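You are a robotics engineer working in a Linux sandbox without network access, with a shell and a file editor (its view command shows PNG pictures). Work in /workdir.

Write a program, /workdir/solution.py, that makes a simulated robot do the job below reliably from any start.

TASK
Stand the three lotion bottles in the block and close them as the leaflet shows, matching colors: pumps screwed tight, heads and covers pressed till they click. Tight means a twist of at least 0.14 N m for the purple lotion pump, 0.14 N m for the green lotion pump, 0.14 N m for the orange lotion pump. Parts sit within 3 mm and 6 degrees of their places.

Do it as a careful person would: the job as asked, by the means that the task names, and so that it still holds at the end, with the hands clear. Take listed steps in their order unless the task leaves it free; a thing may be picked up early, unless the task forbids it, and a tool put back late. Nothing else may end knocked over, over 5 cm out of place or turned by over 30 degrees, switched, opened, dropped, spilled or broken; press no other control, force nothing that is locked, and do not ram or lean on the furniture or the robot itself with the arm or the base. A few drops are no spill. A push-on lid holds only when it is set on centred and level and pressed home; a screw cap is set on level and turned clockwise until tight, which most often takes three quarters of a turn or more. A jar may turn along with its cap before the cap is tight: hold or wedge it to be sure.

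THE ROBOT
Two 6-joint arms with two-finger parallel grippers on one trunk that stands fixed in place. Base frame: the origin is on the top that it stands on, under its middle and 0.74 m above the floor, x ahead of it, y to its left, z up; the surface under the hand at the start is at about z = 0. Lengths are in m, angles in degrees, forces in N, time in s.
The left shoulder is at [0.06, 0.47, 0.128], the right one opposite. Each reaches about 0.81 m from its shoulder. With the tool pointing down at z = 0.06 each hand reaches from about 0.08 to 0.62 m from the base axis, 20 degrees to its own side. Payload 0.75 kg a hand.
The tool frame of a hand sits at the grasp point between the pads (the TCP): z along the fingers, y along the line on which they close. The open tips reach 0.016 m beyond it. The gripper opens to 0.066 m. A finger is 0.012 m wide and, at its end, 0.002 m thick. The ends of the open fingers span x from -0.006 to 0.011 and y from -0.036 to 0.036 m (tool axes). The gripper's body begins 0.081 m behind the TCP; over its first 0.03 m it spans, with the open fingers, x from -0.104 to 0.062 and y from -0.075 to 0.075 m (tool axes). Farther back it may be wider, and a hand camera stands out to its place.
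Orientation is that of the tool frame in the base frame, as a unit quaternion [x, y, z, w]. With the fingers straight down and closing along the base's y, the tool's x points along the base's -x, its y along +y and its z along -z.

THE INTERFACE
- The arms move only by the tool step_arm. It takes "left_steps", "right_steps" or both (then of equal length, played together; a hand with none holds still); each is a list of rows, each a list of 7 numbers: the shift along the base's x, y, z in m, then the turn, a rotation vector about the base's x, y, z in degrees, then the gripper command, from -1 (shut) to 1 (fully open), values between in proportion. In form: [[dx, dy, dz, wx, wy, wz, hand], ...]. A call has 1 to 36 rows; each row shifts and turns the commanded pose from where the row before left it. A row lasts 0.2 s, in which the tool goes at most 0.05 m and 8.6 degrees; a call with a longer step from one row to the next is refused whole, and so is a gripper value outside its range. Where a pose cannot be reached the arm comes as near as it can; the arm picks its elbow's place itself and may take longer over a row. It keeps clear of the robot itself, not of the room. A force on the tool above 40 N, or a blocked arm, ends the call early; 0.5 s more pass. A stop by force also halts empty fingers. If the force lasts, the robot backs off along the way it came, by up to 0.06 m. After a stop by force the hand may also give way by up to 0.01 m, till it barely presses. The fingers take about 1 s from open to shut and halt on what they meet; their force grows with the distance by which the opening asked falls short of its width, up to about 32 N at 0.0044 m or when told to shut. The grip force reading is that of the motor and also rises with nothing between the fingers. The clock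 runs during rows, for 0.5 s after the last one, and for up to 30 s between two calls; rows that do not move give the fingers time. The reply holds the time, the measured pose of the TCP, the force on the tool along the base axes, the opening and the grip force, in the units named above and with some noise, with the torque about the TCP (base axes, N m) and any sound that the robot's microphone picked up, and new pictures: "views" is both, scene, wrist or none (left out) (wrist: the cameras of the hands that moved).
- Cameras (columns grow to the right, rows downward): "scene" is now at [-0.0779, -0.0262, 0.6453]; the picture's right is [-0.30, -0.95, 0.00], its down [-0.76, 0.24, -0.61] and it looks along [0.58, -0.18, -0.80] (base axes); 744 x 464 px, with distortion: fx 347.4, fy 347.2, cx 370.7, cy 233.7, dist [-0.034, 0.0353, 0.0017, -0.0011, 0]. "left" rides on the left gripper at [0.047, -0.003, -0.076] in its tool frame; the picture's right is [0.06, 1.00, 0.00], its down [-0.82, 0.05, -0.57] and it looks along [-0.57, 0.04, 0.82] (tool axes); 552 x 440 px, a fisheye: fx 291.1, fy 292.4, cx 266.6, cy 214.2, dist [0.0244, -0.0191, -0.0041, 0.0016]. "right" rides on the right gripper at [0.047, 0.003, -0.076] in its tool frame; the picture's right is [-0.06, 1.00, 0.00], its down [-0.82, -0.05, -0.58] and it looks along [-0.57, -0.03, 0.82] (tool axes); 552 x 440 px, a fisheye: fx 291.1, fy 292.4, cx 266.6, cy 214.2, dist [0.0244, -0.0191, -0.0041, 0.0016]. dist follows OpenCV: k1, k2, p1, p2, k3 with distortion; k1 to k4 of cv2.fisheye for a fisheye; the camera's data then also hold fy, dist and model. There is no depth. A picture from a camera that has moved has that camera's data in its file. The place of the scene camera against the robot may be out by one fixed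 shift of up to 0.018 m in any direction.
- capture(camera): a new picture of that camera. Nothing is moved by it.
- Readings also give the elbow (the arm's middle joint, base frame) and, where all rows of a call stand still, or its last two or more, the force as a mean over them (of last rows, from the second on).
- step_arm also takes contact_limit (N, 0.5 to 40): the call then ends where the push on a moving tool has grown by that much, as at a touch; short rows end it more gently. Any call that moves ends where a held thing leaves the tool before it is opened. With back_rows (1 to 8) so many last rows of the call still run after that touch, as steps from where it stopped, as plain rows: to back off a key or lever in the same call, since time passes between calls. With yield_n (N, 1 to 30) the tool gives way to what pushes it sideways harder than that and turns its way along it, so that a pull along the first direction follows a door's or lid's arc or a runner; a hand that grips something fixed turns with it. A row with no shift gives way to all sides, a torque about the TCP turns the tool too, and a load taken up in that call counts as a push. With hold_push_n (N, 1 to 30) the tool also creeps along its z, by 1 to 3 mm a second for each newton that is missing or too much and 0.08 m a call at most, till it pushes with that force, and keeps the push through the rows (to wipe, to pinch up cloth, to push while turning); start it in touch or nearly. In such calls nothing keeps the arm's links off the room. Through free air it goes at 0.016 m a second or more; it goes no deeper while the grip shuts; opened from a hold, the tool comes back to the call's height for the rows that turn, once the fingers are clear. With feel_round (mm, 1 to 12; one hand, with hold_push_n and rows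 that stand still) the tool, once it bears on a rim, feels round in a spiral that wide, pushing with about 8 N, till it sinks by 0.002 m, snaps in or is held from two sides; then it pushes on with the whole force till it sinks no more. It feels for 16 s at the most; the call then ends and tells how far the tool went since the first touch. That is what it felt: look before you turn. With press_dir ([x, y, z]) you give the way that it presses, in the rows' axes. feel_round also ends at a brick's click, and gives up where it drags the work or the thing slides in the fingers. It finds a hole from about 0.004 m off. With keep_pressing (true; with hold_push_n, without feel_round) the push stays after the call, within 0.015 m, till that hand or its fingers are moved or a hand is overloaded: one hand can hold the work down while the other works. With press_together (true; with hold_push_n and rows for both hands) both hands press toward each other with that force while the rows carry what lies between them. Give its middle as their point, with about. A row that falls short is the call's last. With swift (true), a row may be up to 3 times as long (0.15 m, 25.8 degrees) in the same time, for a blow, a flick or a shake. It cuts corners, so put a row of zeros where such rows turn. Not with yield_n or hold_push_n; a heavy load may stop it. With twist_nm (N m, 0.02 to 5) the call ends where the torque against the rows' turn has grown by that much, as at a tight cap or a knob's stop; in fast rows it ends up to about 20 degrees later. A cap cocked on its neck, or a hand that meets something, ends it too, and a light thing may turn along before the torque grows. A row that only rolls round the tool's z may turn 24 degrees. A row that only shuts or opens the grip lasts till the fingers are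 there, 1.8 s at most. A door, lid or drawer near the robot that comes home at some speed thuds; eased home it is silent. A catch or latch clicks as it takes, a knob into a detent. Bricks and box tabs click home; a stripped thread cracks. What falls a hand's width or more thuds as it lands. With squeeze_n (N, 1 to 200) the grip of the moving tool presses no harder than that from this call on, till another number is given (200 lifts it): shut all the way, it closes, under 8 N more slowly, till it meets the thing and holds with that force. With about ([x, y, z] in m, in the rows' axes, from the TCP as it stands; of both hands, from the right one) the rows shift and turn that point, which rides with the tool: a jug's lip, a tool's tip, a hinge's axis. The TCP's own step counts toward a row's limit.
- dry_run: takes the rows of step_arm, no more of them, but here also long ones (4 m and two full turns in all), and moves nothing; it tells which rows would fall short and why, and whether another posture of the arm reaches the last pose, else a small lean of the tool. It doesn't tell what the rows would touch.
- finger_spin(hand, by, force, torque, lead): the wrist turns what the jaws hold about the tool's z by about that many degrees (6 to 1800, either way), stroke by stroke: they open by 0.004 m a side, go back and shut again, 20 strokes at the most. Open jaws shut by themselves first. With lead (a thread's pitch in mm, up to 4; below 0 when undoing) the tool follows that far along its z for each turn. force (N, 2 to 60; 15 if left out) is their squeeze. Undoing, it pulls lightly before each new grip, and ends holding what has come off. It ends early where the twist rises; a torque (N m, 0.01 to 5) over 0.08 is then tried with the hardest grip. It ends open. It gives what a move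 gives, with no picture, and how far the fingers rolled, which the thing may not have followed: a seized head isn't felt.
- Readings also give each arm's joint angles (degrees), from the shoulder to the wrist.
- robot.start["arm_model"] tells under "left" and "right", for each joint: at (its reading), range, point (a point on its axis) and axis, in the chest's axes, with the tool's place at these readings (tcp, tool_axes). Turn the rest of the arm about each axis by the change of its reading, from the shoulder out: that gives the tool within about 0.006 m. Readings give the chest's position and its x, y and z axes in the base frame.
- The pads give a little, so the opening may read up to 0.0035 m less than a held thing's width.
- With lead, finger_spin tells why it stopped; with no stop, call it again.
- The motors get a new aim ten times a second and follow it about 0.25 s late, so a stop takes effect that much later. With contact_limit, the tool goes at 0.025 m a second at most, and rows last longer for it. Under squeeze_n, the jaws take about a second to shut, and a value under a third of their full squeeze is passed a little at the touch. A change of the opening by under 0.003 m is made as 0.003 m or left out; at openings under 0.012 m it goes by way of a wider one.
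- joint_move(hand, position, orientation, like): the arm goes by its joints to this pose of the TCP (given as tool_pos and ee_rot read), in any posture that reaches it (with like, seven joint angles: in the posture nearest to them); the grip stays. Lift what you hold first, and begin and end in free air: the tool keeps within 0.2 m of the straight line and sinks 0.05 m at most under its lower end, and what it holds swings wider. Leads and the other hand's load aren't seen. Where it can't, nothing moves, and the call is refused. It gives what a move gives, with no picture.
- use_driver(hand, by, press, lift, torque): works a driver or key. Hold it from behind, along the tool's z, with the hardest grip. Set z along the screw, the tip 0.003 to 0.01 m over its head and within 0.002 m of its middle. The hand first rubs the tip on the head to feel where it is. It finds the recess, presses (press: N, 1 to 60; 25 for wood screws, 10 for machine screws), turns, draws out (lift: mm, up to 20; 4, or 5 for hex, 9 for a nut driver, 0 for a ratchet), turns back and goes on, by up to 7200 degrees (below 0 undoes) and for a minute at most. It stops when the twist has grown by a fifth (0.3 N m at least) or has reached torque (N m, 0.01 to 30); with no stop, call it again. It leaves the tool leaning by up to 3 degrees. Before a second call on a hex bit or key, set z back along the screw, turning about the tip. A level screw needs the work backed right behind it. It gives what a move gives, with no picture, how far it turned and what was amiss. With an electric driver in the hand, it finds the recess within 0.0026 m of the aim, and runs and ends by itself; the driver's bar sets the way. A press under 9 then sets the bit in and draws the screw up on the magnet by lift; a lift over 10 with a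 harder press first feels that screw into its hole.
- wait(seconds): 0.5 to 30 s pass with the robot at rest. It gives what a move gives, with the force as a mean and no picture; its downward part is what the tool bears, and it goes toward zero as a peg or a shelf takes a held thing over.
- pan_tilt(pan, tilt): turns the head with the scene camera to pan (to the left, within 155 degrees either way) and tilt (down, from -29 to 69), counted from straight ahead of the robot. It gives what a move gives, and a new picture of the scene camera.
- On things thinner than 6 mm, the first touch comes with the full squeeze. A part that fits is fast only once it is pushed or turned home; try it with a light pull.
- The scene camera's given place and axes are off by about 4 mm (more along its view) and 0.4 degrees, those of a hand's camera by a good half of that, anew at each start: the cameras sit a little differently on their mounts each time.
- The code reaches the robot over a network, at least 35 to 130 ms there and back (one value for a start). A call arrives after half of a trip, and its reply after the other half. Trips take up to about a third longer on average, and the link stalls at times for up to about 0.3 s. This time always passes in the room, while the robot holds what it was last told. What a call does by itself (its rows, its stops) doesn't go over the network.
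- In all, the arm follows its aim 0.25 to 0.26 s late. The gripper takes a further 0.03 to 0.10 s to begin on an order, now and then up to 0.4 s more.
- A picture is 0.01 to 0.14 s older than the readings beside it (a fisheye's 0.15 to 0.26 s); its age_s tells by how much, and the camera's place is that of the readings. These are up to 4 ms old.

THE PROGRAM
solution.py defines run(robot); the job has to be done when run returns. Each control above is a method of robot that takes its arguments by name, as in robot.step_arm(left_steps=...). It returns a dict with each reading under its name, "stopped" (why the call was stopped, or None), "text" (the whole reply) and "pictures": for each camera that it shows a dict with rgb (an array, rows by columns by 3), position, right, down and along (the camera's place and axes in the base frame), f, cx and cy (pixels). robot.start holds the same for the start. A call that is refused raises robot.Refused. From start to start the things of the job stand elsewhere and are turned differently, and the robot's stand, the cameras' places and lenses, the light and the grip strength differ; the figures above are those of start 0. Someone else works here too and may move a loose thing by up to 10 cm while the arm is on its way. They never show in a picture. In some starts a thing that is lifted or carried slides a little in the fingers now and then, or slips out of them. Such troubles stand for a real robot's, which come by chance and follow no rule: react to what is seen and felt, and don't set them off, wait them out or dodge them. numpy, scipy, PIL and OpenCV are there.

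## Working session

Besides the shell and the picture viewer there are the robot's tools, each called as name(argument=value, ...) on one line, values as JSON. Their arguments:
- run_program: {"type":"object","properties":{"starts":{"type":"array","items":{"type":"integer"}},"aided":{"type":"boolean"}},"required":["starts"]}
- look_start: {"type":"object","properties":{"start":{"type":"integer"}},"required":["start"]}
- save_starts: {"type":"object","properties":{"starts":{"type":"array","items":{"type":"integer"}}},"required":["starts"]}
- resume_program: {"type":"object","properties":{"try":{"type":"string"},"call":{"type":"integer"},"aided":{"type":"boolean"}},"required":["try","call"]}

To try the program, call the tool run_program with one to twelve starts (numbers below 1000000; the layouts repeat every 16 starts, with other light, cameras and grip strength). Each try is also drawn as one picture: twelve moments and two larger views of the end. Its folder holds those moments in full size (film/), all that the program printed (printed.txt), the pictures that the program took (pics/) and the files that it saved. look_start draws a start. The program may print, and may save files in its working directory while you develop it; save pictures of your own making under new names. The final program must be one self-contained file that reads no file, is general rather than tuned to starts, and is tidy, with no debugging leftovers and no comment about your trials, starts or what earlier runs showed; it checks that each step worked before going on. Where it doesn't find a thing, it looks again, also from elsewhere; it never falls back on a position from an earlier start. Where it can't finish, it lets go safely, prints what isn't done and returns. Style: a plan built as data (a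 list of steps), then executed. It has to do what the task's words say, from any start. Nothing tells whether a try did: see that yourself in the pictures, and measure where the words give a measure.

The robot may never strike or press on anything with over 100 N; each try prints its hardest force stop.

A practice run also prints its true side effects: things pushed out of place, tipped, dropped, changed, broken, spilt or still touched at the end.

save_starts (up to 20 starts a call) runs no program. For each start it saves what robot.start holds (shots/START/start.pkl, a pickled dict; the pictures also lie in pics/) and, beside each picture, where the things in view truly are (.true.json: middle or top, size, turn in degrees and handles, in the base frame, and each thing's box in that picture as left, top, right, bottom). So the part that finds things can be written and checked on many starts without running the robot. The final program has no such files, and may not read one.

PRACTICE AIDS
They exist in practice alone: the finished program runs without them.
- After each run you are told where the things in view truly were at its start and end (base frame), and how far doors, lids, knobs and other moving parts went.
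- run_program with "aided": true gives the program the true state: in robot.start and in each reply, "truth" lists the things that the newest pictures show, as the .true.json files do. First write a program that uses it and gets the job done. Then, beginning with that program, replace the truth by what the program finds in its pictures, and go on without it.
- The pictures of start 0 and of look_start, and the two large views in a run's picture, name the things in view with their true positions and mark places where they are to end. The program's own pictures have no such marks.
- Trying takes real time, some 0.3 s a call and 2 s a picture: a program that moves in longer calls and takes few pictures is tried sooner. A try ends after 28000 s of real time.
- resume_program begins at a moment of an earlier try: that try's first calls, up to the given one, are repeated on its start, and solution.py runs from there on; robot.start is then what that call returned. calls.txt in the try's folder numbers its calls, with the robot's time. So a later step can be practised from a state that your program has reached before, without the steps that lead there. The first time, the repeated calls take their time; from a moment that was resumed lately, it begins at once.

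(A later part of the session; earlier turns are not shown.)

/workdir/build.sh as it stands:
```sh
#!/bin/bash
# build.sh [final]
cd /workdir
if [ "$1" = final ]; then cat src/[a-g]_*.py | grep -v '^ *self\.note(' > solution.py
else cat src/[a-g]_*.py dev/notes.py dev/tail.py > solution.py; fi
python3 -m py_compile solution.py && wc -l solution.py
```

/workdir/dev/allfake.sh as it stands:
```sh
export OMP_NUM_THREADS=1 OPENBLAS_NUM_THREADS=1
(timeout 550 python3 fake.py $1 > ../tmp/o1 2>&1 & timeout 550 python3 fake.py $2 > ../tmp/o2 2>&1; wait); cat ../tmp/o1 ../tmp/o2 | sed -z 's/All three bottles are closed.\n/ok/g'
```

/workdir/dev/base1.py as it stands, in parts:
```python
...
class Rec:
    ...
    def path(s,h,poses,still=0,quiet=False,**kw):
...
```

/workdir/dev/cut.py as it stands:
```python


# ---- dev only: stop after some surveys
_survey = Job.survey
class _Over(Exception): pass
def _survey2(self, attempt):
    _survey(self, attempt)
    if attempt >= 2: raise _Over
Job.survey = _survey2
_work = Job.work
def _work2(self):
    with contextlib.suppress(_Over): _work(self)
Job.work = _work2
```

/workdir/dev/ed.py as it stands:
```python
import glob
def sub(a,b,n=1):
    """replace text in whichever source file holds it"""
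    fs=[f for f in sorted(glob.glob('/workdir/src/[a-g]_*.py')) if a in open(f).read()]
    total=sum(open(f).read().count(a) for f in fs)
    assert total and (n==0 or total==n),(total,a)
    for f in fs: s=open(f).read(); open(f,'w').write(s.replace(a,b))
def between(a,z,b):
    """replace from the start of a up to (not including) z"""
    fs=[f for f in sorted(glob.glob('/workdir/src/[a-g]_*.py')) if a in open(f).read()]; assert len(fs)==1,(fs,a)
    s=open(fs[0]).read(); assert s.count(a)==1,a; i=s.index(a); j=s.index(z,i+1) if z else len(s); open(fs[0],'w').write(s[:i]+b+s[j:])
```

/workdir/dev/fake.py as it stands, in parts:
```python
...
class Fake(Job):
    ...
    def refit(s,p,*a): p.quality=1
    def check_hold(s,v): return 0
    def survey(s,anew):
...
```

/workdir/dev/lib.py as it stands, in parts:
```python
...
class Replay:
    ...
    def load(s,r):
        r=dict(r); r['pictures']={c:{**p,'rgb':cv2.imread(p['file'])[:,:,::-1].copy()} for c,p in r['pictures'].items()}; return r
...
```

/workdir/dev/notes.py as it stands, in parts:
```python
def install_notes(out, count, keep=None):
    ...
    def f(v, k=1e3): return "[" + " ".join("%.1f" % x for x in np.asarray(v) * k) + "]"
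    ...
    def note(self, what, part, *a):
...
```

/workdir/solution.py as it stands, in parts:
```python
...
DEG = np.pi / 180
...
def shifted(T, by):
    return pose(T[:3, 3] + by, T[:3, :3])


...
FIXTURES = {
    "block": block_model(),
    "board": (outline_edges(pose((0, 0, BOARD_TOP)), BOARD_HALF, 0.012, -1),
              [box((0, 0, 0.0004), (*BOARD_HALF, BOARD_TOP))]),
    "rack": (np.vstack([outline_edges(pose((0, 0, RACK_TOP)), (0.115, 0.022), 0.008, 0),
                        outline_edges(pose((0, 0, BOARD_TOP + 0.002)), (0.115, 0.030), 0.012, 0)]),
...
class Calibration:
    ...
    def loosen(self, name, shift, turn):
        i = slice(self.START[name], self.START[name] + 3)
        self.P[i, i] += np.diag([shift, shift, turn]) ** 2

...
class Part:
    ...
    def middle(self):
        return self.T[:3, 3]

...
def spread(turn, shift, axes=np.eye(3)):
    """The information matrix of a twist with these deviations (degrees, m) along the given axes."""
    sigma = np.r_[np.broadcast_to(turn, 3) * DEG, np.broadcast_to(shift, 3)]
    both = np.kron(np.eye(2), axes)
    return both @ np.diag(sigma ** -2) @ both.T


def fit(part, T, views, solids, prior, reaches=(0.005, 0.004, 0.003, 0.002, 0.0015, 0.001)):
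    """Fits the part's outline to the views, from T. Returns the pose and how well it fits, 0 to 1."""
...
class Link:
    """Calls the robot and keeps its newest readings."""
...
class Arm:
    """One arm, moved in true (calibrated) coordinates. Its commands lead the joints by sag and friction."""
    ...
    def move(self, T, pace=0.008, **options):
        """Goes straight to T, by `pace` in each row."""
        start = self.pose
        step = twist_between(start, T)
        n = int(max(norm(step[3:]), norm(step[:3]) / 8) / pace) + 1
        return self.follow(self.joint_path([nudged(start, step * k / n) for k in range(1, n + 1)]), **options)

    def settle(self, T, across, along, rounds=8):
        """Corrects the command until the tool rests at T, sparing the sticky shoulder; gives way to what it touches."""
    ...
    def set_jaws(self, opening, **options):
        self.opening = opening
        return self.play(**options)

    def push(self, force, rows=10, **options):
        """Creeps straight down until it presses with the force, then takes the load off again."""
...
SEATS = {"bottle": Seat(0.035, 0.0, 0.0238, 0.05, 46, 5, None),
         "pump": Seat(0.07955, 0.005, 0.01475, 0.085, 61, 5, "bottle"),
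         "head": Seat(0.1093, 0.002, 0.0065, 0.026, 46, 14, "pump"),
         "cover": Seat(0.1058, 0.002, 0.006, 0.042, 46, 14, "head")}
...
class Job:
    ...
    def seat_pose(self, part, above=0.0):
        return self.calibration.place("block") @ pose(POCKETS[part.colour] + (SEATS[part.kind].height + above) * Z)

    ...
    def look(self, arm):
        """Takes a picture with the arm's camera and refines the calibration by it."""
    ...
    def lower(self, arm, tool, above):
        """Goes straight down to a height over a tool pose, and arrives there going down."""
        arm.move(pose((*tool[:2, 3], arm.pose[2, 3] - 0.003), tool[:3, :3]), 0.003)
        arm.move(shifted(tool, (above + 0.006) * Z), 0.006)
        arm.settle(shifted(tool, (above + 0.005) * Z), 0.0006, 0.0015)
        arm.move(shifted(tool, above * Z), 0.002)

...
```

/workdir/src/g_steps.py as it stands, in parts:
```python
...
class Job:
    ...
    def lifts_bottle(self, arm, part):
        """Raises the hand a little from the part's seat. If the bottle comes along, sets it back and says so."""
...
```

```bash
cd /workdir && python3 - <<'EOF'
import sys; sys.path.insert(0,'dev')
from ed import *
between('''        arm.move(shifted(start, 0.012 * Z), 0.004)
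''', '''            return False
        arm.move(shifted(start, -0.004''', '''        for rise in (0.011, 0.013):
            arm.move(shifted(start, rise * Z), 0.004)
        view, solids, prior = self.look(arm), self.solids(bottle), spread(3, 0.003)
        fits = [fit(bottle, shifted(bottle.T, k * (arm.pose - start)[:3, 3]), [view], solids, prior) for k in (0, 1)]
        T, quality = max(fits, key=lambda f: f[1])
        self.note("lift", bottle, *fits[1], *fits[0][::-1], (arm.pose - start)[:3, 3])
        if quality < 0.25 or T[2, 3] < bottle.middle[2] + 0.005:
''')
EOF
cat > dev/resume_job.py <<'EOF'


# ---- dev only: set up a job from an earlier dev run's state
def make_job(robot, run, action, name):
    import pickle
    _, _, states = pickle.load(open(f"/workdir/runs/{run}/cases.pkl", "rb"))
    st = [s for s in states if s[1] == action and s[2] == name][0]
    job = Job(robot); c = job.calibration
    c.x, c.P, c.found = st[3].copy(), st[4].astype(float), list(FIXTURES)
    c.P += np.diag(np.diag(c.P)) * 1e-4
    c.loosen("block", 0.003, DEG)
    for col, kind, T, done in st[5]:
        job.parts[col, kind].T, job.parts[col, kind].done = T, done
    return job
def show(robot, tag, hand, colour):
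    seen = {}
    for c in (hand, "scene"):
        for t in robot.capture(camera=c).get("truth", []):
            seen[t["name"]] = t
    print(tag, [(n.split()[-1], t["centre"], t["tilt"]) for n, t in seen.items() if n.startswith(colour) and t["centre"][2] > 0.05])
EOF
cat src/[a-g]_*.py dev/notes.py dev/resume_job.py > solution.py; cat >> solution.py <<'EOF'
def run(robot):
    import sys
    job = make_job(robot, "040_start148", "screw", "orange pump"); install_notes(sys.stdout, lambda: "")
    arm, part = job.arms["left"], job.parts["orange", "pump"]
    part.T = job.seat_pose(part); arm.opening = 0
    for _ in range(2): job.look(arm)
    for play in (0.016, 0.026, 0.035):
        arm.set_jaws(0.03 + play)
        r = job.lifts_bottle(arm, part); show(robot, r, "left", "orange")
        if not r: break
    arm.move(shifted(arm.pose, 0.03 * Z)); show(robot, "end", "left", "orange")
EOF
```

```text
(no output)
```

resume_program(try="039_start148", call=185, aided=true)

```text
start 148: the program crashed; ended at 556 s after 1 calls; force stops 0; side effects: pump engine2 is still touched; picture: runs/049_start148/film.png
truly, at the start (base frame, m): capping block middle [0.346, 0.09, 0.027], turned -90.0 degrees; purple lotion bottle middle [0.339, 0.285, 0.053], turned 150.0 degrees; green lotion bottle middle [0.221, 0.243, 0.053], turned -113.0 degrees; orange lotion bottle middle [0.451, 0.047, 0.053], turned -35.0 degrees; purple lotion pump middle [0.153, -0.118, 0.016], turned -34.0 degrees; purple pump head middle [0.224, 0.113, 0.019], turned 29.0 degrees; purple pump cover middle [0.392, -0.219, 0.027], turned -109.0 degrees; green lotion pump middle [0.45, -0.068, 0.025], turned -167.0 degrees; green pump head middle [0.189, 0.321, 0.019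], turned -80.0 degrees; green pump cover middle [0.519, -0.186, 0.015], turned -92.0 degrees; orange lotion pump middle [0.438, 0.169, 0.025], turned -112.0 degrees; orange pump head middle [0.273, -0.05, 0.019], turned 84.0 degrees; orange pump cover middle [0.215, -0.197, 0.028], turned -76.0 degrees; white prep board middle [0.326, 0.09, 0.005], turned -90.0 degrees; pump rack middle [0.336, -0.11, 0.043], turned -90.0 degrees; capping leaflet middle [0.594, 0.115, 0.133], turned -90.0 degrees
truly, at the end (base frame, m): capping block middle [0.346, 0.09, 0.027], turned -90.0 degrees; purple lotion bottle middle [0.354, 0.176, 0.063], turned -90.0 degrees; green lotion bottle middle [0.353, 0.09, 0.063], turned -90.0 degrees; orange lotion bottle middle [0.354, 0.005, 0.065], turned -88.0 degrees; purple lotion pump middle [0.153, -0.118, 0.016], turned -34.0 degrees; purple pump head middle [0.224, 0.113, 0.019], turned 29.0 degrees; purple pump cover middle [0.392, -0.219, 0.027], turned -109.0 degrees; green lotion pump middle [0.452, -0.067, 0.025], turned -166.0 degrees; green pump head middle [0.189, 0.321, 0.019], turned -80.0 degrees; green pump cover middle [0.519, -0.186, 0.015], turned -92.0 degrees; orange lotion pump middle [0.354, 0.005, 0.083], turned -13.0 degrees; orange pump head middle [0.273, -0.05, 0.019], turned 84.0 degrees; orange pump cover middle [0.215, -0.197, 0.028], turned -76.0 degrees; pump rack middle [0.336, -0.11, 0.043], turned -90.0 degrees; white prep board middle [0.326, 0.09, 0.005], turned -90.0 degrees; guest towel middle [0.296, -0.403, 0.019], its own corners [[0.24, -0.294, 0.003], [0.224, -0.432, 0.019], [0.186, -0.512, 0.007], [0.314, -0.306, 0.05]], 33% lying open
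Traceback (most recent call last):
  File "solution.py", line 2242, in run
    for _ in range(2): job.look(arm)
                       ~~~~~~~~^^^^^
  File "solution.py", line 2206, in g
    after(self, r, count() - n, *a, **k); return r
                   ~~~~~~~~^~~
TypeError: unsupported operand type(s) for -: 'str' and 'str'
```

```bash
cd /workdir && sed -i 's/install_notes(sys.stdout, lambda: "")/install_notes(sys.stdout, lambda: 0)/' solution.py
```

```text
(no output)
```

resume_program(try="039_start148", call=185, aided=true)

```text
start 148: the program ran to its end; ended at 566 s after 11 calls; force stops 0; side effects: none; picture: runs/050_start148/film.png
truly, at the start (base frame, m): capping block middle [0.346, 0.09, 0.027], turned -90.0 degrees; purple lotion bottle middle [0.339, 0.285, 0.053], turned 150.0 degrees; green lotion bottle middle [0.221, 0.243, 0.053], turned -113.0 degrees; orange lotion bottle middle [0.451, 0.047, 0.053], turned -35.0 degrees; purple lotion pump middle [0.153, -0.118, 0.016], turned -34.0 degrees; purple pump head middle [0.224, 0.113, 0.019], turned 29.0 degrees; purple pump cover middle [0.392, -0.219, 0.027], turned -109.0 degrees; green lotion pump middle [0.45, -0.068, 0.025], turned -167.0 degrees; green pump head middle [0.189, 0.321, 0.019], turned -80.0 degrees; green pump cover middle [0.519, -0.186, 0.015], turned -92.0 degrees; orange lotion pump middle [0.438, 0.169, 0.025], turned -112.0 degrees; orange pump head middle [0.273, -0.05, 0.019], turned 84.0 degrees; orange pump cover middle [0.215, -0.197, 0.028], turned -76.0 degrees; white prep board middle [0.326, 0.09, 0.005], turned -90.0 degrees; pump rack middle [0.336, -0.11, 0.043], turned -90.0 degrees; capping leaflet middle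 [0.594, 0.115, 0.133], turned -90.0 degrees
truly, at the end (base frame, m): capping block middle [0.346, 0.09, 0.027], turned -90.0 degrees; purple lotion bottle middle [0.354, 0.176, 0.063], turned -90.0 degrees; green lotion bottle middle [0.353, 0.09, 0.063], turned -90.0 degrees; orange lotion bottle middle [0.355, 0.006, 0.063], turned -90.0 degrees; purple lotion pump middle [0.153, -0.118, 0.016], turned -34.0 degrees; purple pump head middle [0.224, 0.113, 0.019], turned 29.0 degrees; purple pump cover middle [0.392, -0.219, 0.027], turned -109.0 degrees; green lotion pump middle [0.452, -0.067, 0.025], turned -166.0 degrees; green pump head middle [0.189, 0.321, 0.019], turned -80.0 degrees; green pump cover middle [0.519, -0.186, 0.015], turned -92.0 degrees; orange lotion pump middle [0.355, 0.006, 0.081], turned -15.0 degrees; orange pump head middle [0.273, -0.05, 0.019], turned 84.0 degrees; orange pump cover middle [0.215, -0.197, 0.028], turned -76.0 degrees; pump rack middle [0.336, -0.11, 0.043], turned -90.0 degrees; white prep board middle [0.326, 0.09, 0.005], turned -90.0 degrees; guest towel middle [0.296, -0.403, 0.019], its own corners [[0.24, -0.294, 0.003], [0.224, -0.432, 0.019], [0.186, -0.512, 0.007], [0.314, -0.306, 0.05]], 33% lying open
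0    look 1 bl 168/199 bo 10/10 ra 23/28 stray [0.0 0.2 -0.0][0.0 0.0 0.0]
0    look 1 bl 167/198 bo 9/9 ra 25/28 stray [-0.0 0.1 -0.0][0.0 0.0 0.0]
0    move [-0.2 0.5 -11.1][0.8 0.5 0.0] [-4.4, 8.3, -1.5]
0    move [0.6 -0.3 2.6][-0.1 -0.1 0.0] [0.3, -0.3, -1.8]
0    look 1 bl 175/204 bo 16/16 ra 28/33 stray [-0.0 0.0 -0.0][0.0 0.0 0.0]
0 lift orange bottle risen q0.31 [0.6 0.5 15.0][-0.7 -1.1 -0.5] stayed q0.64 [0.6 0.5 -0.4][-0.3 0.9 -0.0] hand [0.5 -0.5 16.1] w46
False [('bottle', [0.355, 0.006, 0.063], 0), ('pump', [0.355, 0.006, 0.081], 0)]
0    move [-1.0 0.8 0.5][-0.1 -0.1 0.0] [-4.6, 8.1, -3.7]
end [('bottle', [0.355, 0.006, 0.063], 0), ('pump', [0.355, 0.006, 0.081], 0)]
```

```bash
cd /workdir && cat src/[a-g]_*.py dev/notes.py dev/resume_job.py > solution.py; cat >> solution.py <<'EOF'
def run(robot):
    import sys
    job = make_job(robot, "040_start148", "screw", "orange pump"); install_notes(sys.stdout, lambda: 0)
    arm, part = job.arms["left"], job.parts["orange", "pump"]
    part.T = job.seat_pose(part); arm.opening = 0.046
    for play in (0.016, 0.026, 0.035):
        if play > 0.016: arm.set_jaws(0.03 + play)
        r = job.lifts_bottle(arm, part); show(robot, r, "left", "orange")
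        if not r: break
    arm.move(shifted(arm.pose, 0.03 * Z)); show(robot, "end", "left", "orange")
EOF
```

```text
(no output)
```

resume_program(try="039_start148", call=186, aided=true)

```text
start 148: the program ran to its end; ended at 564 s after 8 calls; force stops 0; side effects: none; picture: runs/051_start148/film.png
truly, at the start (base frame, m): capping block middle [0.346, 0.09, 0.027], turned -90.0 degrees; purple lotion bottle middle [0.339, 0.285, 0.053], turned 150.0 degrees; green lotion bottle middle [0.221, 0.243, 0.053], turned -113.0 degrees; orange lotion bottle middle [0.451, 0.047, 0.053], turned -35.0 degrees; purple lotion pump middle [0.153, -0.118, 0.016], turned -34.0 degrees; purple pump head middle [0.224, 0.113, 0.019], turned 29.0 degrees; purple pump cover middle [0.392, -0.219, 0.027], turned -109.0 degrees; green lotion pump middle [0.45, -0.068, 0.025], turned -167.0 degrees; green pump head middle [0.189, 0.321, 0.019], turned -80.0 degrees; green pump cover middle [0.519, -0.186, 0.015], turned -92.0 degrees; orange lotion pump middle [0.438, 0.169, 0.025], turned -112.0 degrees; orange pump head middle [0.273, -0.05, 0.019], turned 84.0 degrees; orange pump cover middle [0.215, -0.197, 0.028], turned -76.0 degrees; white prep board middle [0.326, 0.09, 0.005], turned -90.0 degrees; pump rack middle [0.336, -0.11, 0.043], turned -90.0 degrees; capping leaflet middle [0.594, 0.115, 0.133], turned -90.0 degrees
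truly, at the end (base frame, m): capping block middle [0.346, 0.09, 0.027], turned -90.0 degrees; purple lotion bottle middle [0.354, 0.176, 0.063], turned -90.0 degrees; green lotion bottle middle [0.353, 0.09, 0.063], turned -90.0 degrees; orange lotion bottle middle [0.355, 0.006, 0.063], turned -90.0 degrees; purple lotion pump middle [0.153, -0.118, 0.016], turned -34.0 degrees; purple pump head middle [0.224, 0.113, 0.019], turned 29.0 degrees; purple pump cover middle [0.392, -0.219, 0.027], turned -109.0 degrees; green lotion pump middle [0.452, -0.067, 0.025], turned -166.0 degrees; green pump head middle [0.189, 0.321, 0.019], turned -80.0 degrees; green pump cover middle [0.519, -0.186, 0.015], turned -92.0 degrees; orange lotion pump middle [0.355, 0.006, 0.081], turned -15.0 degrees; orange pump head middle [0.273, -0.05, 0.019], turned 84.0 degrees; orange pump cover middle [0.215, -0.197, 0.028], turned -76.0 degrees; pump rack middle [0.336, -0.11, 0.043], turned -90.0 degrees; white prep board middle [0.326, 0.09, 0.005], turned -90.0 degrees; guest towel middle [0.296, -0.403, 0.019], its own corners [[0.24, -0.294, 0.003], [0.224, -0.432, 0.019], [0.186, -0.512, 0.007], [0.314, -0.306, 0.05]], 33% lying open
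0    move [-0.6 0.7 -10.5][0.8 0.5 0.0] [-5.1, 7.3, -2.3]
0    move [0.7 -0.8 5.2][-0.4 -0.4 0.0] [1.9, -2.5, -1.7]
0    look 1 bl 182/213 bo 18/18 ra 30/34 stray [0.0 0.2 -0.0][0.0 0.0 0.0]
0 lift orange bottle risen q0.25 [0.8 0.4 18.9][-0.1 0.5 -0.2] stayed q0.63 [0.5 0.4 -0.2][-0.3 0.7 0.1] hand [0.6 -1.0 18.8] w46
False [('bottle', [0.355, 0.006, 0.063], 0), ('pump', [0.355, 0.006, 0.081], 0)]
0    move [-0.5 1.3 -5.3][0.6 0.3 0.0] [-4.4, 7.6, -2.9]
end [('bottle', [0.355, 0.006, 0.063], 0), ('pump', [0.355, 0.006, 0.081], 0)]
```

```bash
cd /workdir && cat src/[a-g]_*.py dev/notes.py dev/resume_job.py | sed 's/^        for rise in (0.011, 0.013):/        if arm.opening < .05: start = shifted(start, -0.0101 * Z)\n        for rise in (0.013,) if arm.opening < .05 else (0.011, 0.013):/' > solution.py; cat >> solution.py <<'EOF'
def run(robot):
    import sys
    job = make_job(robot, "040_start148", "screw", "orange pump"); install_notes(sys.stdout, lambda: 0)
    arm, part = job.arms["left"], job.parts["orange", "pump"]
    part.T = job.seat_pose(part); arm.opening = 0.046
    for play in (0.016, 0.026, 0.035):
        if play > 0.016: arm.set_jaws(0.03 + play)
        r = job.lifts_bottle(arm, part); show(robot, r, "left", "orange")
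        if not r: break
    arm.move(shifted(arm.pose, 0.03 * Z)); show(robot, "end", "left", "orange")
EOF
```

```text
(no output)
```

resume_program(try="039_start148", call=187, aided=true)

```text
start 148: the program ran to its end; ended at 563 s after 7 calls; force stops 0; side effects: none; picture: runs/052_start148/film.png
truly, at the start (base frame, m): capping block middle [0.346, 0.09, 0.027], turned -90.0 degrees; purple lotion bottle middle [0.339, 0.285, 0.053], turned 150.0 degrees; green lotion bottle middle [0.221, 0.243, 0.053], turned -113.0 degrees; orange lotion bottle middle [0.451, 0.047, 0.053], turned -35.0 degrees; purple lotion pump middle [0.153, -0.118, 0.016], turned -34.0 degrees; purple pump head middle [0.224, 0.113, 0.019], turned 29.0 degrees; purple pump cover middle [0.392, -0.219, 0.027], turned -109.0 degrees; green lotion pump middle [0.45, -0.068, 0.025], turned -167.0 degrees; green pump head middle [0.189, 0.321, 0.019], turned -80.0 degrees; green pump cover middle [0.519, -0.186, 0.015], turned -92.0 degrees; orange lotion pump middle [0.438, 0.169, 0.025], turned -112.0 degrees; orange pump head middle [0.273, -0.05, 0.019], turned 84.0 degrees; orange pump cover middle [0.215, -0.197, 0.028], turned -76.0 degrees; white prep board middle [0.326, 0.09, 0.005], turned -90.0 degrees; pump rack middle [0.336, -0.11, 0.043], turned -90.0 degrees; capping leaflet middle [0.594, 0.115, 0.133], turned -90.0 degrees
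truly, at the end (base frame, m): capping block middle [0.346, 0.09, 0.027], turned -90.0 degrees; purple lotion bottle middle [0.354, 0.176, 0.063], turned -90.0 degrees; green lotion bottle middle [0.353, 0.09, 0.063], turned -90.0 degrees; orange lotion bottle middle [0.354, 0.006, 0.063], turned -90.0 degrees; purple lotion pump middle [0.153, -0.118, 0.016], turned -34.0 degrees; purple pump head middle [0.224, 0.113, 0.019], turned 29.0 degrees; purple pump cover middle [0.392, -0.219, 0.027], turned -109.0 degrees; green lotion pump middle [0.452, -0.067, 0.025], turned -166.0 degrees; green pump head middle [0.189, 0.321, 0.019], turned -80.0 degrees; green pump cover middle [0.519, -0.186, 0.015], turned -92.0 degrees; orange lotion pump middle [0.354, 0.006, 0.081], turned -15.0 degrees; orange pump head middle [0.273, -0.05, 0.019], turned 84.0 degrees; orange pump cover middle [0.215, -0.197, 0.028], turned -76.0 degrees; pump rack middle [0.336, -0.11, 0.043], turned -90.0 degrees; white prep board middle [0.326, 0.09, 0.005], turned -90.0 degrees; guest towel middle [0.296, -0.403, 0.019], its own corners [[0.24, -0.294, 0.003], [0.224, -0.432, 0.019], [0.186, -0.512, 0.007], [0.314, -0.306, 0.05]], 33% lying open
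0    move [-0.4 -0.2 -8.4][0.6 0.4 -0.3] [-5.6, 8.3, -3.7]
0    look 1 bl 160/199 bo 12/12 ra 21/24 stray [-0.0 0.1 -0.0][0.0 0.0 0.0]
0 lift orange bottle risen q0.55 [-0.9 -2.1 4.8][3.2 0.4 -0.4] stayed q0.49 [0.1 -1.2 -0.3][2.4 1.3 0.1] hand [-0.4 -0.4 4.7] w46
False [('bottle', [0.353, 0.003, 0.068], 4), ('pump', [0.353, 0.001, 0.086], 4)]
0    move [-0.7 0.7 -5.7][0.3 0.4 0.0] [-4.6, 7.3, -2.8]
end [('bottle', [0.354, 0.006, 0.063], 0), ('pump', [0.354, 0.006, 0.081], 0)]
```

```bash
cd /workdir && python3 - <<'EOF'
import sys; sys.path.insert(0,'dev')
from ed import *
sub('''        for rise in (0.011, 0.013):
            arm.move(shifted(start, rise * Z), 0.004)
''', '''        arm.move(shifted(start, 0.012 * Z), 0.004)
        arm.settle(shifted(start, 0.012 * Z), 0.003, 0.004, 4)
''')
sub("T[2, 3] < bottle.middle[2] + 0.005:", "T[2, 3] < bottle.middle[2] + 0.0035:")
EOF
cat > dev/cling.py <<'EOF'


# ---- dev only: make the bottle come along, and make insertions look failed
_stroke0, _jaws0, _feel0, _call0 = Job.stroke, Arm.set_jaws, Job.feel_in, Link.call
_S = dict(n={}, skip=False, deaf=False, felt=set())
def _stroke1(self, part):
    _S["n"][part] = _S["n"].get(part, 0) + 1
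    _S["skip"] = _S["n"][part] == 2
    return _stroke0(self, part)
def _jaws1(self, opening, **k):
    if _S["skip"] and opening > 0:
        _S["skip"] = False; print("FORCED cling", file=_OUT); return None
    return _jaws0(self, opening, **k)
def _feel1(self, tool):
    part = self.hold.part
    if part.kind in ("head", "cover") and part not in _S["felt"] and part.colour != "purple":
        _S["felt"].add(part); print("FORCED not down", file=_OUT)
        seat, arm = SEATS[part.kind], self.hold.arm
        self.lower(arm, tool, seat.entry - seat.loose + 0.002)
        arm.push(seat.push, feel_round=3)
        self.note("felt", part, arm.pose, 0, tool, arm.last_push)
        self.hold.pushed = True
        stuck = self.lifts_bottle(arm, part)
        if stuck:
            arm.push(1.6 * seat.push)
            self.note("felt", part, arm.pose, 1, tool, arm.last_push)
        return stuck
    return _feel0(self, tool)
Job.stroke, Arm.set_jaws, Job.feel_in = _stroke1, _jaws1, _feel1
EOF
./build.sh && sed -i 's/    def check_hold(s,v): return 0/    def check_hold(s,v): return 0\n    def lifts_bottle(s,a,p): a.move(shifted(a.pose,.012*Z)); return False/' dev/fake.py && cd dev && bash allfake.sh "0" "11"; cd ..; cat dev/cling.py dev/cut.py >> solution.py
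```

```text
2262 solution.py
0 ok   cpu 21 t 798 calls 339 legs 14 [] max cost 0.62
11 ok   cpu 14 t 843 calls 371 legs 14 [' set_aside green pump'] max cost 0.61
```

run_program(starts=[148,153,139,130], aided=true)

```text
start 148: the program ran to its end; ended at 1722 s after 676 calls; force stops 0; side effects: none; picture: runs/053_start148/film.png
truly, at the start (base frame, m): capping block middle [0.346, 0.09, 0.027], turned -90.0 degrees; purple lotion bottle middle [0.339, 0.285, 0.053], turned 150.0 degrees; green lotion bottle middle [0.221, 0.243, 0.053], turned -113.0 degrees; orange lotion bottle middle [0.451, 0.047, 0.053], turned -35.0 degrees; purple lotion pump middle [0.153, -0.118, 0.016], turned -34.0 degrees; purple pump head middle [0.224, 0.113, 0.019], turned 29.0 degrees; purple pump cover middle [0.392, -0.219, 0.027], turned -109.0 degrees; green lotion pump middle [0.45, -0.068, 0.025], turned -167.0 degrees; green pump head middle [0.189, 0.321, 0.019], turned -80.0 degrees; green pump cover middle [0.519, -0.186, 0.015], turned -92.0 degrees; orange lotion pump middle [0.438, 0.169, 0.025], turned -112.0 degrees; orange pump head middle [0.273, -0.05, 0.019], turned 84.0 degrees; orange pump cover middle [0.215, -0.197, 0.028], turned -76.0 degrees; white prep board middle [0.326, 0.09, 0.005], turned -90.0 degrees; pump rack middle [0.336, -0.11, 0.043], turned -90.0 degrees; capping leaflet middle [0.594, 0.115, 0.133], turned -90.0 degrees
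truly, at the end (base frame, m): capping block middle [0.346, 0.09, 0.027], turned -90.0 degrees; purple lotion bottle middle [0.355, 0.174, 0.063], turned -90.0 degrees; green lotion bottle middle [0.355, 0.089, 0.063], turned -90.0 degrees; orange lotion bottle middle [0.354, 0.004, 0.063], turned -90.0 degrees; purple lotion pump middle [0.355, 0.174, 0.081], turned 74.0 degrees; purple pump cover middle [0.355, 0.174, 0.127], turned -24.0 degrees; green lotion pump middle [0.355, 0.089, 0.081], turned 17.0 degrees; green pump cover middle [0.355, 0.089, 0.127], turned -154.0 degrees; orange lotion pump middle [0.354, 0.004, 0.081], turned -30.0 degrees; orange pump cover middle [0.354, 0.004, 0.127], turned -78.0 degrees; guest towel middle [0.296, -0.403, 0.019], its own corners [[0.24, -0.294, 0.003], [0.224, -0.432, 0.019], [0.186, -0.512, 0.007], [0.314, -0.306, 0.05]], 33% lying open; pump rack middle [0.336, -0.11, 0.043], turned -90.0 degrees; white prep board middle [0.326, 0.09, 0.005], turned -90.0 degrees
All three bottles are closed.
cpu 98 calls 677

start 153: the program ran to its end; ended at 1742 s after 693 calls; force stops 0; side effects: none; picture: runs/053_start153/film.png
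truly, at the start (base frame, m): capping block middle [0.399, 0.117, 0.027], turned 99.0 degrees; purple lotion bottle middle [0.336, 0.305, 0.053], turned -90.0 degrees; green lotion bottle middle [0.171, 0.203, 0.053], turned -86.0 degrees; orange lotion bottle middle [0.421, 0.305, 0.053], turned -90.0 degrees; purple lotion pump middle [0.161, -0.17, 0.016], turned -13.0 degrees; purple pump head middle [0.272, 0.01, 0.019], turned 150.0 degrees; purple pump cover middle [0.52, -0.191, 0.015], turned 81.0 degrees; green lotion pump middle [0.357, -0.061, 0.025], turned 111.0 degrees; green pump head middle [0.149, 0.262, 0.009], turned 94.0 degrees; green pump cover middle [0.377, -0.211, 0.027], turned -49.0 degrees; orange lotion pump middle [0.336, -0.11, 0.066], turned -90.0 degrees; orange pump head middle [0.251, 0.069, 0.019], turned 86.0 degrees; orange pump cover middle [0.18, -0.239, 0.028], turned -137.0 degrees; pump rack middle [0.336, -0.11, 0.043], turned -90.0 degrees; white prep board middle [0.326, 0.09, 0.005], turned -90.0 degrees; capping leaflet middle [0.597, 0.081, 0.133], turned -89.0 degrees
truly, at the end (base frame, m): capping block middle [0.4, 0.117, 0.027], turned 99.0 degrees; purple lotion bottle middle [0.406, 0.032, 0.063], turned 100.0 degrees; green lotion bottle middle [0.392, 0.116, 0.063], turned 99.0 degrees; orange lotion bottle middle [0.377, 0.199, 0.063], turned 99.0 degrees; purple lotion pump middle [0.406, 0.032, 0.081], turned 107.0 degrees; purple pump cover middle [0.406, 0.032, 0.127], turned -145.0 degrees; green lotion pump middle [0.392, 0.116, 0.081], turned 175.0 degrees; green pump cover middle [0.392, 0.116, 0.127], turned -136.0 degrees; orange lotion pump middle [0.377, 0.199, 0.081], turned -21.0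 degrees; orange pump cover middle [0.378, 0.199, 0.127], turned -117.0 degrees; guest towel middle [0.296, -0.403, 0.019], its own corners [[0.24, -0.293, 0.003], [0.224, -0.432, 0.019], [0.186, -0.512, 0.007], [0.315, -0.306, 0.05]], 33% lying open; pump rack middle [0.337, -0.11, 0.043], turned -90.0 degrees; white prep board middle [0.326, 0.09, 0.005], turned -90.0 degrees
All three bottles are closed.
cpu 134 calls 694

start 139: the program ran to its end; ended at 1608 s after 642 calls; force stops 0; side effects: none; picture: runs/053_start139/film.png
truly, at the start (base frame, m): capping block middle [0.369, 0.077, 0.027], turned -88.0 degrees; purple lotion bottle middle [0.319, 0.266, 0.053], turned 31.0 degrees; green lotion bottle middle [0.174, 0.311, 0.053], turned -132.0 degrees; orange lotion bottle middle [0.446, 0.296, 0.053], turned 147.0 degrees; purple lotion pump middle [0.183, -0.067, 0.025], turned -173.0 degrees; purple pump head middle [0.136, 0.004, 0.009], turned 135.0 degrees; purple pump cover middle [0.463, -0.27, 0.015], turned -2.0 degrees; green lotion pump middle [0.458, -0.092, 0.025], turned 173.0 degrees; green pump head middle [0.233, 0.251, 0.019], turned -50.0 degrees; green pump cover middle [0.298, -0.232, 0.028], turned 19.0 degrees; orange lotion pump middle [0.336, -0.11, 0.066], turned -90.0 degrees; orange pump head middle [0.276, 0.084, 0.019], turned 4.0 degrees; orange pump cover middle [0.127, -0.173, 0.016], turned -91.0 degrees; white prep board middle [0.326, 0.09, 0.005], turned -90.0 degrees; pump rack middle [0.336, -0.11, 0.043], turned -90.0 degrees; capping leaflet middle [0.593, 0.09, 0.133], turned -90.0 degrees
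truly, at the end (base frame, m): capping block middle [0.37, 0.077, 0.027], turned -87.0 degrees; purple lotion bottle middle [0.375, 0.162, 0.063], turned -87.0 degrees; green lotion bottle middle [0.379, 0.077, 0.063], turned -88.0 degrees; orange lotion bottle middle [0.382, -0.007, 0.063], turned -87.0 degrees; purple lotion pump middle [0.375, 0.162, 0.081], turned -138.0 degrees; purple pump cover middle [0.375, 0.162, 0.127], turned -111.0 degrees; green lotion pump middle [0.379, 0.077, 0.081], turned 29.0 degrees; green pump cover middle [0.379, 0.077, 0.127], turned 7.0 degrees; orange lotion pump middle [0.382, -0.007, 0.081], turned 55.0 degrees; orange pump cover middle [0.382, -0.007, 0.127], turned -123.0 degrees; guest towel middle [0.296, -0.403, 0.019], its own corners [[0.24, -0.294, 0.003], [0.224, -0.432, 0.019], [0.186, -0.512, 0.007], [0.314, -0.306, 0.05]], 33% lying open; pump rack middle [0.337, -0.11, 0.043], turned -90.0 degrees; white prep board middle [0.327, 0.09, 0.005], turned -90.0 degrees
All three bottles are closed.
cpu 85 calls 643

start 130: the program ran to its end; ended at 1537 s after 516 calls; force stops 0; side effects: none; picture: runs/053_start130/film.png
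truly, at the start (base frame, m): capping block middle [0.346, 0.09, 0.027], turned -90.0 degrees; purple lotion bottle middle [0.437, 0.162, 0.053], turned 11.0 degrees; green lotion bottle middle [0.237, 0.251, 0.053], turned 85.0 degrees; orange lotion bottle middle [0.455, 0.08, 0.053], turned -86.0 degrees; purple lotion pump middle [0.171, -0.166, 0.016], turned -177.0 degrees; purple pump head middle [0.175, -0.002, 0.019], turned -76.0 degrees; purple pump cover middle [0.39, -0.225, 0.027], turned 161.0 degrees; green lotion pump middle [0.412, -0.085, 0.028], turned 172.0 degrees; green pump head middle [0.145, 0.3, 0.009], turned -87.0 degrees; green pump cover middle [0.303, -0.234, 0.028], turned 138.0 degrees; orange lotion pump middle [0.336, -0.11, 0.066], turned -90.0 degrees; orange pump head middle [0.169, -0.045, 0.019], turned -135.0 degrees; orange pump cover middle [0.163, -0.301, 0.018], turned -83.0 degrees; white prep board middle [0.326, 0.09, 0.005], turned -90.0 degrees; pump rack middle [0.336, -0.11, 0.043], turned -90.0 degrees; capping leaflet middle [0.593, 0.09, 0.133], turned -90.0 degrees
truly, at the end (base frame, m): capping block middle [0.346, 0.09, 0.027], turned -90.0 degrees; purple lotion bottle middle [0.354, 0.175, 0.063], turned -88.0 degrees; green lotion bottle middle [0.354, 0.091, 0.063], turned -90.0 degrees; orange lotion bottle middle [0.355, 0.005, 0.063], turned -90.0 degrees; purple lotion pump middle [0.354, 0.175, 0.081], turned 60.0 degrees; purple pump head middle [0.175, -0.002, 0.019], turned -76.0 degrees; purple pump cover middle [0.39, -0.225, 0.027], turned 162.0 degrees; green lotion pump middle [0.354, 0.091, 0.081], turned -64.0 degrees; green pump head middle [0.145, 0.3, 0.009], turned -87.0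 degrees; green pump cover middle [0.303, -0.234, 0.028], turned 138.0 degrees; orange lotion pump middle [0.355, 0.005, 0.081], turned 90.0 degrees; orange pump head middle [0.169, -0.045, 0.019], turned -135.0 degrees; orange pump cover middle [0.163, -0.301, 0.018], turned -83.0 degrees; guest towel middle [0.296, -0.403, 0.019], its own corners [[0.24, -0.294, 0.003], [0.224, -0.432, 0.019], [0.186, -0.512, 0.007], [0.314, -0.306, 0.05]], 33% lying open; pump rack middle [0.336, -0.11, 0.043], turned -90.0 degrees; white prep board middle [0.326, 0.09, 0.005], turned -90.0 degrees
Looking again: the green pump does not sit right.
Looking again: the green pump was not found.
cpu 276 calls 517
```

```bash
cd /workdir; grep -h -E "FORCED| lift |felt .* 1 \[|trouble" runs/053_start{148,153,139,130}/dbg.txt | sed -E 's/\]\[[^]]*\]/]/g; s/ F \[.*heard/ heard/; s/ bottle//' | cut -c1-130
```

```text
170 lift orange risen q0.39 [0.3 -0.0 14.4] stayed q0.53 [0.2 0.1 -0.6] hand [1.2 -0.0 14.9] w46
FORCED cling
182 lift orange risen q0.56 [0.4 0.4 8.6] stayed q0.52 [0.3 0.3 0.2] hand [0.4 0.6 8.8] w29
186 lift orange risen q0.42 [0.3 0.2 10.6] stayed q0.62 [0.4 0.3 -0.7] hand [-0.2 0.1 10.5] w56
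199 lift orange risen q0.31 [0.5 -0.1 14.8] stayed q0.64 [0.5 -0.1 -0.3] hand [0.6 -0.8 15.9] w46
212 lift orange risen q0.53 [1.2 0.7 10.6] stayed q0.65 [1.7 0.9 0.2] hand [1.4 -0.2 10.7] w46
268 lift purple risen q0.39 [0.2 -0.2 14.0] stayed q0.49 [0.1 0.0 -0.5] hand [0.8 -0.1 14.7] w46
FORCED cling
283 lift purple risen q0.43 [0.7 0.8 9.3] stayed q0.44 [0.8 0.8 0.2] hand [0.1 -0.1 9.1] w29
295 lift purple risen q0.28 [0.8 0.4 15.9] stayed q0.49 [0.5 0.2 -0.4] hand [0.6 -0.8 16.2] w46
307 lift purple risen q0.47 [-0.2 -0.5 13.3] stayed q0.69 [-0.3 -0.6 0.1] hand [1.3 -0.5 13.7] w46
343 lift green risen q0.45 [-0.6 0.1 12.6] stayed q0.62 [-0.2 0.3 -0.7] hand [-0.3 0.7 12.5] w46
FORCED cling
355 lift green risen q0.47 [0.5 -0.4 12.6] stayed q0.44 [0.5 -0.5 0.0] hand [1.0 -1.2 13.2] w28
359 lift green risen q0.38 [-0.0 0.5 12.9] stayed q0.60 [-0.5 0.5 -0.8] hand [1.4 -0.9 14.0] w57
371 lift green risen q0.32 [-0.3 -0.0 12.6] stayed q0.56 [-0.2 -0.0 -0.3] hand [-0.4 0.6 13.5] w46
383 lift green risen q0.43 [-0.5 0.1 12.9] stayed q0.61 [-0.3 0.0 0.6] hand [0.5 -0.4 12.9] w46
FORCED not down
437 lift orange risen q0.36 [0.7 -1.5 15.1] stayed q0.20 [0.7 -1.0 0.1] hand [0.5 -0.6 14.1] w16
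441 t1150 felt orange head 1 [-0.2 -4.7 -3.1] heard None | None
FORCED not down
461 lift green risen q0.57 [0.6 -0.5 11.0] stayed q0.45 [0.9 -0.7 0.0] hand [-0.1 -0.0 10.7] w16
465 t1199 felt green head 1 [0.2 -0.4 -6.9] heard None | None
FORCED not down
488 lift orange risen q0.40 [1.9 0.8 10.6] stayed q0.41 [0.4 -0.2 0.0] hand [0.5 0.4 10.6] w28
FORCED not down
624 lift green risen q0.57 [0.4 -0.2 13.8] stayed q0.00 [0.0 0.0 0.0] hand [-0.5 -0.1 13.9] w29
628 t1584 felt green cover 1 [0.7 -0.6 -4.5] heard None | None
646    trouble in travel : the left arm has no free way
191 lift orange risen q0.47 [-0.7 0.2 10.1] stayed q0.65 [-0.5 0.3 -0.4] hand [0.2 1.0 10.6] w47
FORCED cling
203 lift orange risen q0.58 [-0.4 0.1 10.8] stayed q0.57 [0.1 0.2 -0.2] hand [0.2 -0.0 10.5] w29
207 lift orange risen q0.48 [-0.1 -0.2 11.7] stayed q0.61 [-0.0 0.1 -0.2] hand [0.1 0.1 13.1] w56
219 lift orange risen q0.53 [0.1 0.1 12.3] stayed q0.69 [0.3 0.3 0.1] hand [0.7 -0.2 13.4] w46
230 lift orange risen q0.48 [0.4 -0.1 13.8] stayed q0.60 [0.2 -0.1 0.1] hand [-0.1 0.0 14.9] w46
265 lift purple risen q0.41 [0.4 0.1 12.8] stayed q0.53 [0.5 0.3 -0.2] hand [0.6 -0.3 13.4] w46
FORCED cling
276 lift purple risen q0.48 [0.5 -0.1 7.7] stayed q0.42 [0.5 0.1 0.1] hand [0.6 -0.6 8.1] w29
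280 lift purple risen q0.39 [0.9 -0.5 13.7] stayed q0.52 [0.8 -0.6 -0.1] hand [1.5 0.4 14.6] w56
294 lift purple risen q0.41 [0.7 -0.5 13.3] stayed q0.54 [0.7 -0.5 -0.2] hand [0.8 -1.0 14.6] w46
307 lift purple risen q0.41 [0.7 -0.4 12.9] stayed q0.53 [0.5 -0.5 -0.2] hand [2.0 -1.1 14.9] w46
319 lift purple risen q0.42 [0.6 -0.4 10.9] stayed q0.54 [0.4 -0.3 -0.2] hand [0.8 -1.3 11.8] w46
331 lift purple risen q0.39 [0.6 -0.0 11.7] stayed q0.55 [0.6 -0.4 -0.1] hand [0.1 0.9 13.2] w46
343 lift purple risen q0.55 [-0.7 0.9 8.1] stayed q0.57 [-0.4 0.6 0.2] hand [-0.3 0.0 8.4] w46
382 lift green risen q0.25 [-0.3 0.1 12.6] stayed q0.43 [-0.1 0.1 -0.6] hand [0.8 0.5 13.1] w47
FORCED cling
393 lift green risen q0.34 [0.9 -0.8 11.7] stayed q0.37 [1.0 -0.7 -0.3] hand [0.7 -1.2 11.4] w28
405 lift green risen q0.51 [0.4 0.6 12.2] stayed q0.78 [0.5 0.6 -0.4] hand [0.1 0.0 12.8] w47
420 lift green risen q0.47 [-0.1 -0.1 11.5] stayed q0.55 [-0.2 -0.1 -0.0] hand [-0.2 0.4 11.5] w46
FORCED not down
466 lift orange risen q0.59 [0.5 -3.8 12.0] stayed q0.40 [-0.1 -1.0 0.0] hand [0.0 -1.3 11.5] w16
470 t1206 felt orange head 1 [-0.1 -1.1 -2.5] heard snap | None
FORCED not down
496 lift green risen q0.74 [0.3 1.4 12.2] stayed q0.00 [0.0 0.0 0.0] hand [-1.0 1.1 12.1] w16
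500 t1278 felt green head 1 [0.1 -2.2 -3.1] heard snap | None
FORCED not down
528 lift orange risen q0.42 [0.7 -0.6 10.9] stayed q0.61 [0.8 -0.3 0.3] hand [-0.7 -0.5 11.0] w29
FORCED not down
586 lift green risen q0.53 [0.7 2.2 10.8] stayed q0.37 [0.5 1.8 -0.1] hand [0.3 0.1 9.8] w29
590 t1484 felt green cover 1 [2.8 8.6 -0.3] heard None | None
659    trouble in travel : the left arm has no free way
685    trouble in travel : the right arm has no free way
167 lift purple risen q0.39 [-0.2 -0.5 13.0] stayed q0.42 [-0.2 -0.2 -0.3] hand [0.4 -0.4 13.9] w46
FORCED cling
178 lift purple risen q0.38 [0.3 -0.7 15.6] stayed q0.30 [0.5 -0.5 0.3] hand [0.4 -0.7 15.4] w29
182 lift purple risen q0.35 [0.1 -0.6 13.3] stayed q0.43 [-0.3 -0.5 -0.4] hand [0.5 -0.4 14.7] w56
194 lift purple risen q0.33 [-0.1 -0.9 12.4] stayed q0.66 [0.3 -0.0 -0.1] hand [0.2 -0.4 12.8] w46
205 lift purple risen q0.29 [-0.1 0.1 12.4] stayed q0.70 [-0.8 -0.7 0.8] hand [0.3 -0.2 12.3] w46
238 lift orange risen q0.55 [0.1 -0.5 8.7] stayed q0.84 [0.3 -0.5 -0.2] hand [0.1 0.6 10.2] w46
FORCED cling
250 lift orange risen q0.77 [0.3 0.5 11.6] stayed q0.66 [0.2 0.3 0.5] hand [0.2 0.3 11.4] w29
254 lift orange risen q0.53 [-0.1 0.8 8.9] stayed q0.76 [0.2 0.4 -0.0] hand [-0.3 1.0 10.6] w55
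267 lift orange risen q0.49 [-0.0 0.5 9.3] stayed q0.79 [0.1 0.1 -0.0] hand [0.1 -0.1 11.3] w46
280 lift orange risen q0.53 [0.7 0.2 12.1] stayed q0.80 [0.6 0.0 0.3] hand [0.8 1.7 12.8] w46
292 lift orange risen q0.55 [-0.3 0.3 8.3] stayed q0.82 [-0.2 0.2 -0.4] hand [0.2 0.7 10.1] w46
305 lift orange risen q0.39 [0.2 0.4 15.1] stayed q0.72 [0.2 0.1 -0.2] hand [0.2 0.0 15.4] w46
318 lift orange risen q0.42 [-0.5 -1.0 10.1] stayed q0.62 [-0.4 -1.0 -0.2] hand [-0.2 0.3 10.4] w46
353 lift green risen q0.43 [0.5 -0.3 15.3] stayed q0.65 [0.2 -0.2 -0.6] hand [0.6 -0.3 16.9] w46
FORCED cling
364 lift green risen q0.55 [0.8 -0.7 12.0] stayed q0.49 [0.8 -0.6 0.0] hand [0.6 -0.9 11.7] w29
368 lift green risen q0.37 [0.4 0.0 16.1] stayed q0.60 [0.3 0.2 -0.8] hand [0.8 -1.0 16.2] w56
380 lift green risen q0.39 [-0.0 0.3 12.8] stayed q0.66 [0.2 0.4 -0.3] hand [-0.3 0.0 14.2] w46
391 lift green risen q0.47 [-0.6 -0.1 11.7] stayed q0.64 [0.4 0.6 0.3] hand [-0.3 0.3 12.3] w46
FORCED not down
414 lift orange risen q0.41 [0.6 0.3 11.0] stayed q0.32 [1.1 0.7 0.5] hand [-0.2 -1.0 10.8] w16
418 t1056 felt orange head 1 [1.4 2.7 -3.1] heard None | None
FORCED not down
441 lift green risen q0.36 [-0.2 -0.5 14.0] stayed q0.34 [1.0 -0.5 0.1] hand [-0.7 0.3 13.5] w16
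445 t1113 felt green head 1 [1.4 -3.2 -2.8] heard None | None
FORCED not down
487 lift green risen q0.37 [0.2 0.8 10.8] stayed q0.42 [0.5 0.9 0.0] hand [0.2 -0.3 11.5] w29
FORCED not down
592 lift orange risen q0.79 [1.8 -0.4 11.2] stayed q0.60 [0.1 0.1 0.0] hand [1.8 -0.0 11.2] w29
596 t1480 felt orange cover 1 [-0.2 4.2 -6.1] heard snap | None
608    trouble in travel : the left arm has no free way
634    trouble in travel : the right arm has no free way
183 lift orange risen q0.42 [-0.1 0.3 13.6] stayed q0.64 [-0.2 0.4 0.6] hand [1.1 -0.3 14.0] w46
FORCED cling
196 lift orange risen q0.55 [1.0 -0.8 12.9] stayed q0.46 [0.9 -0.8 -0.1] hand [0.7 -0.8 12.7] w29
200 lift orange risen q0.46 [0.4 -0.3 10.0] stayed q0.66 [0.2 -0.3 -0.5] hand [0.5 0.5 10.3] w56
214 lift orange risen q0.30 [-0.1 0.6 15.1] stayed q0.71 [0.7 0.1 -0.3] hand [0.4 -0.2 15.7] w46
227 lift orange risen q0.55 [0.5 0.3 11.8] stayed q0.70 [0.7 0.4 0.2] hand [1.3 -1.5 13.1] w46
271 lift purple risen q0.42 [-0.3 -0.1 10.5] stayed q0.44 [0.0 0.1 -0.1] hand [0.7 0.1 10.6] w46
FORCED cling
282 lift purple risen q0.43 [-0.3 0.5 12.7] stayed q0.42 [0.0 0.7 0.3] hand [-0.5 0.6 12.6] w28
287 lift purple risen q0.42 [0.4 -0.1 9.3] stayed q0.51 [0.6 0.0 -0.1] hand [0.4 0.5 9.8] w56
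299 lift purple risen q0.29 [0.3 -0.8 14.5] stayed q0.66 [0.3 0.3 -0.1] hand [0.6 -0.6 14.9] w46
310 lift purple risen q0.52 [0.4 0.3 12.6] stayed q0.68 [0.2 0.2 0.5] hand [0.6 -0.3 13.4] w46
350 lift green risen q0.47 [-0.4 -0.0 9.1] stayed q0.69 [-0.3 0.3 -0.7] hand [-0.9 -0.5 9.9] w46
FORCED cling
361 lift green risen q0.55 [-0.6 0.5 12.0] stayed q0.56 [-0.4 0.6 0.0] hand [-0.0 0.4 11.5] w28
366    trouble in execute : the green pump does not sit right
382    trouble in travel : the left arm has no free way
467    trouble in execute : the green pump was not found
516    ERROR trouble in survey : Traceback (most recent call last):
```

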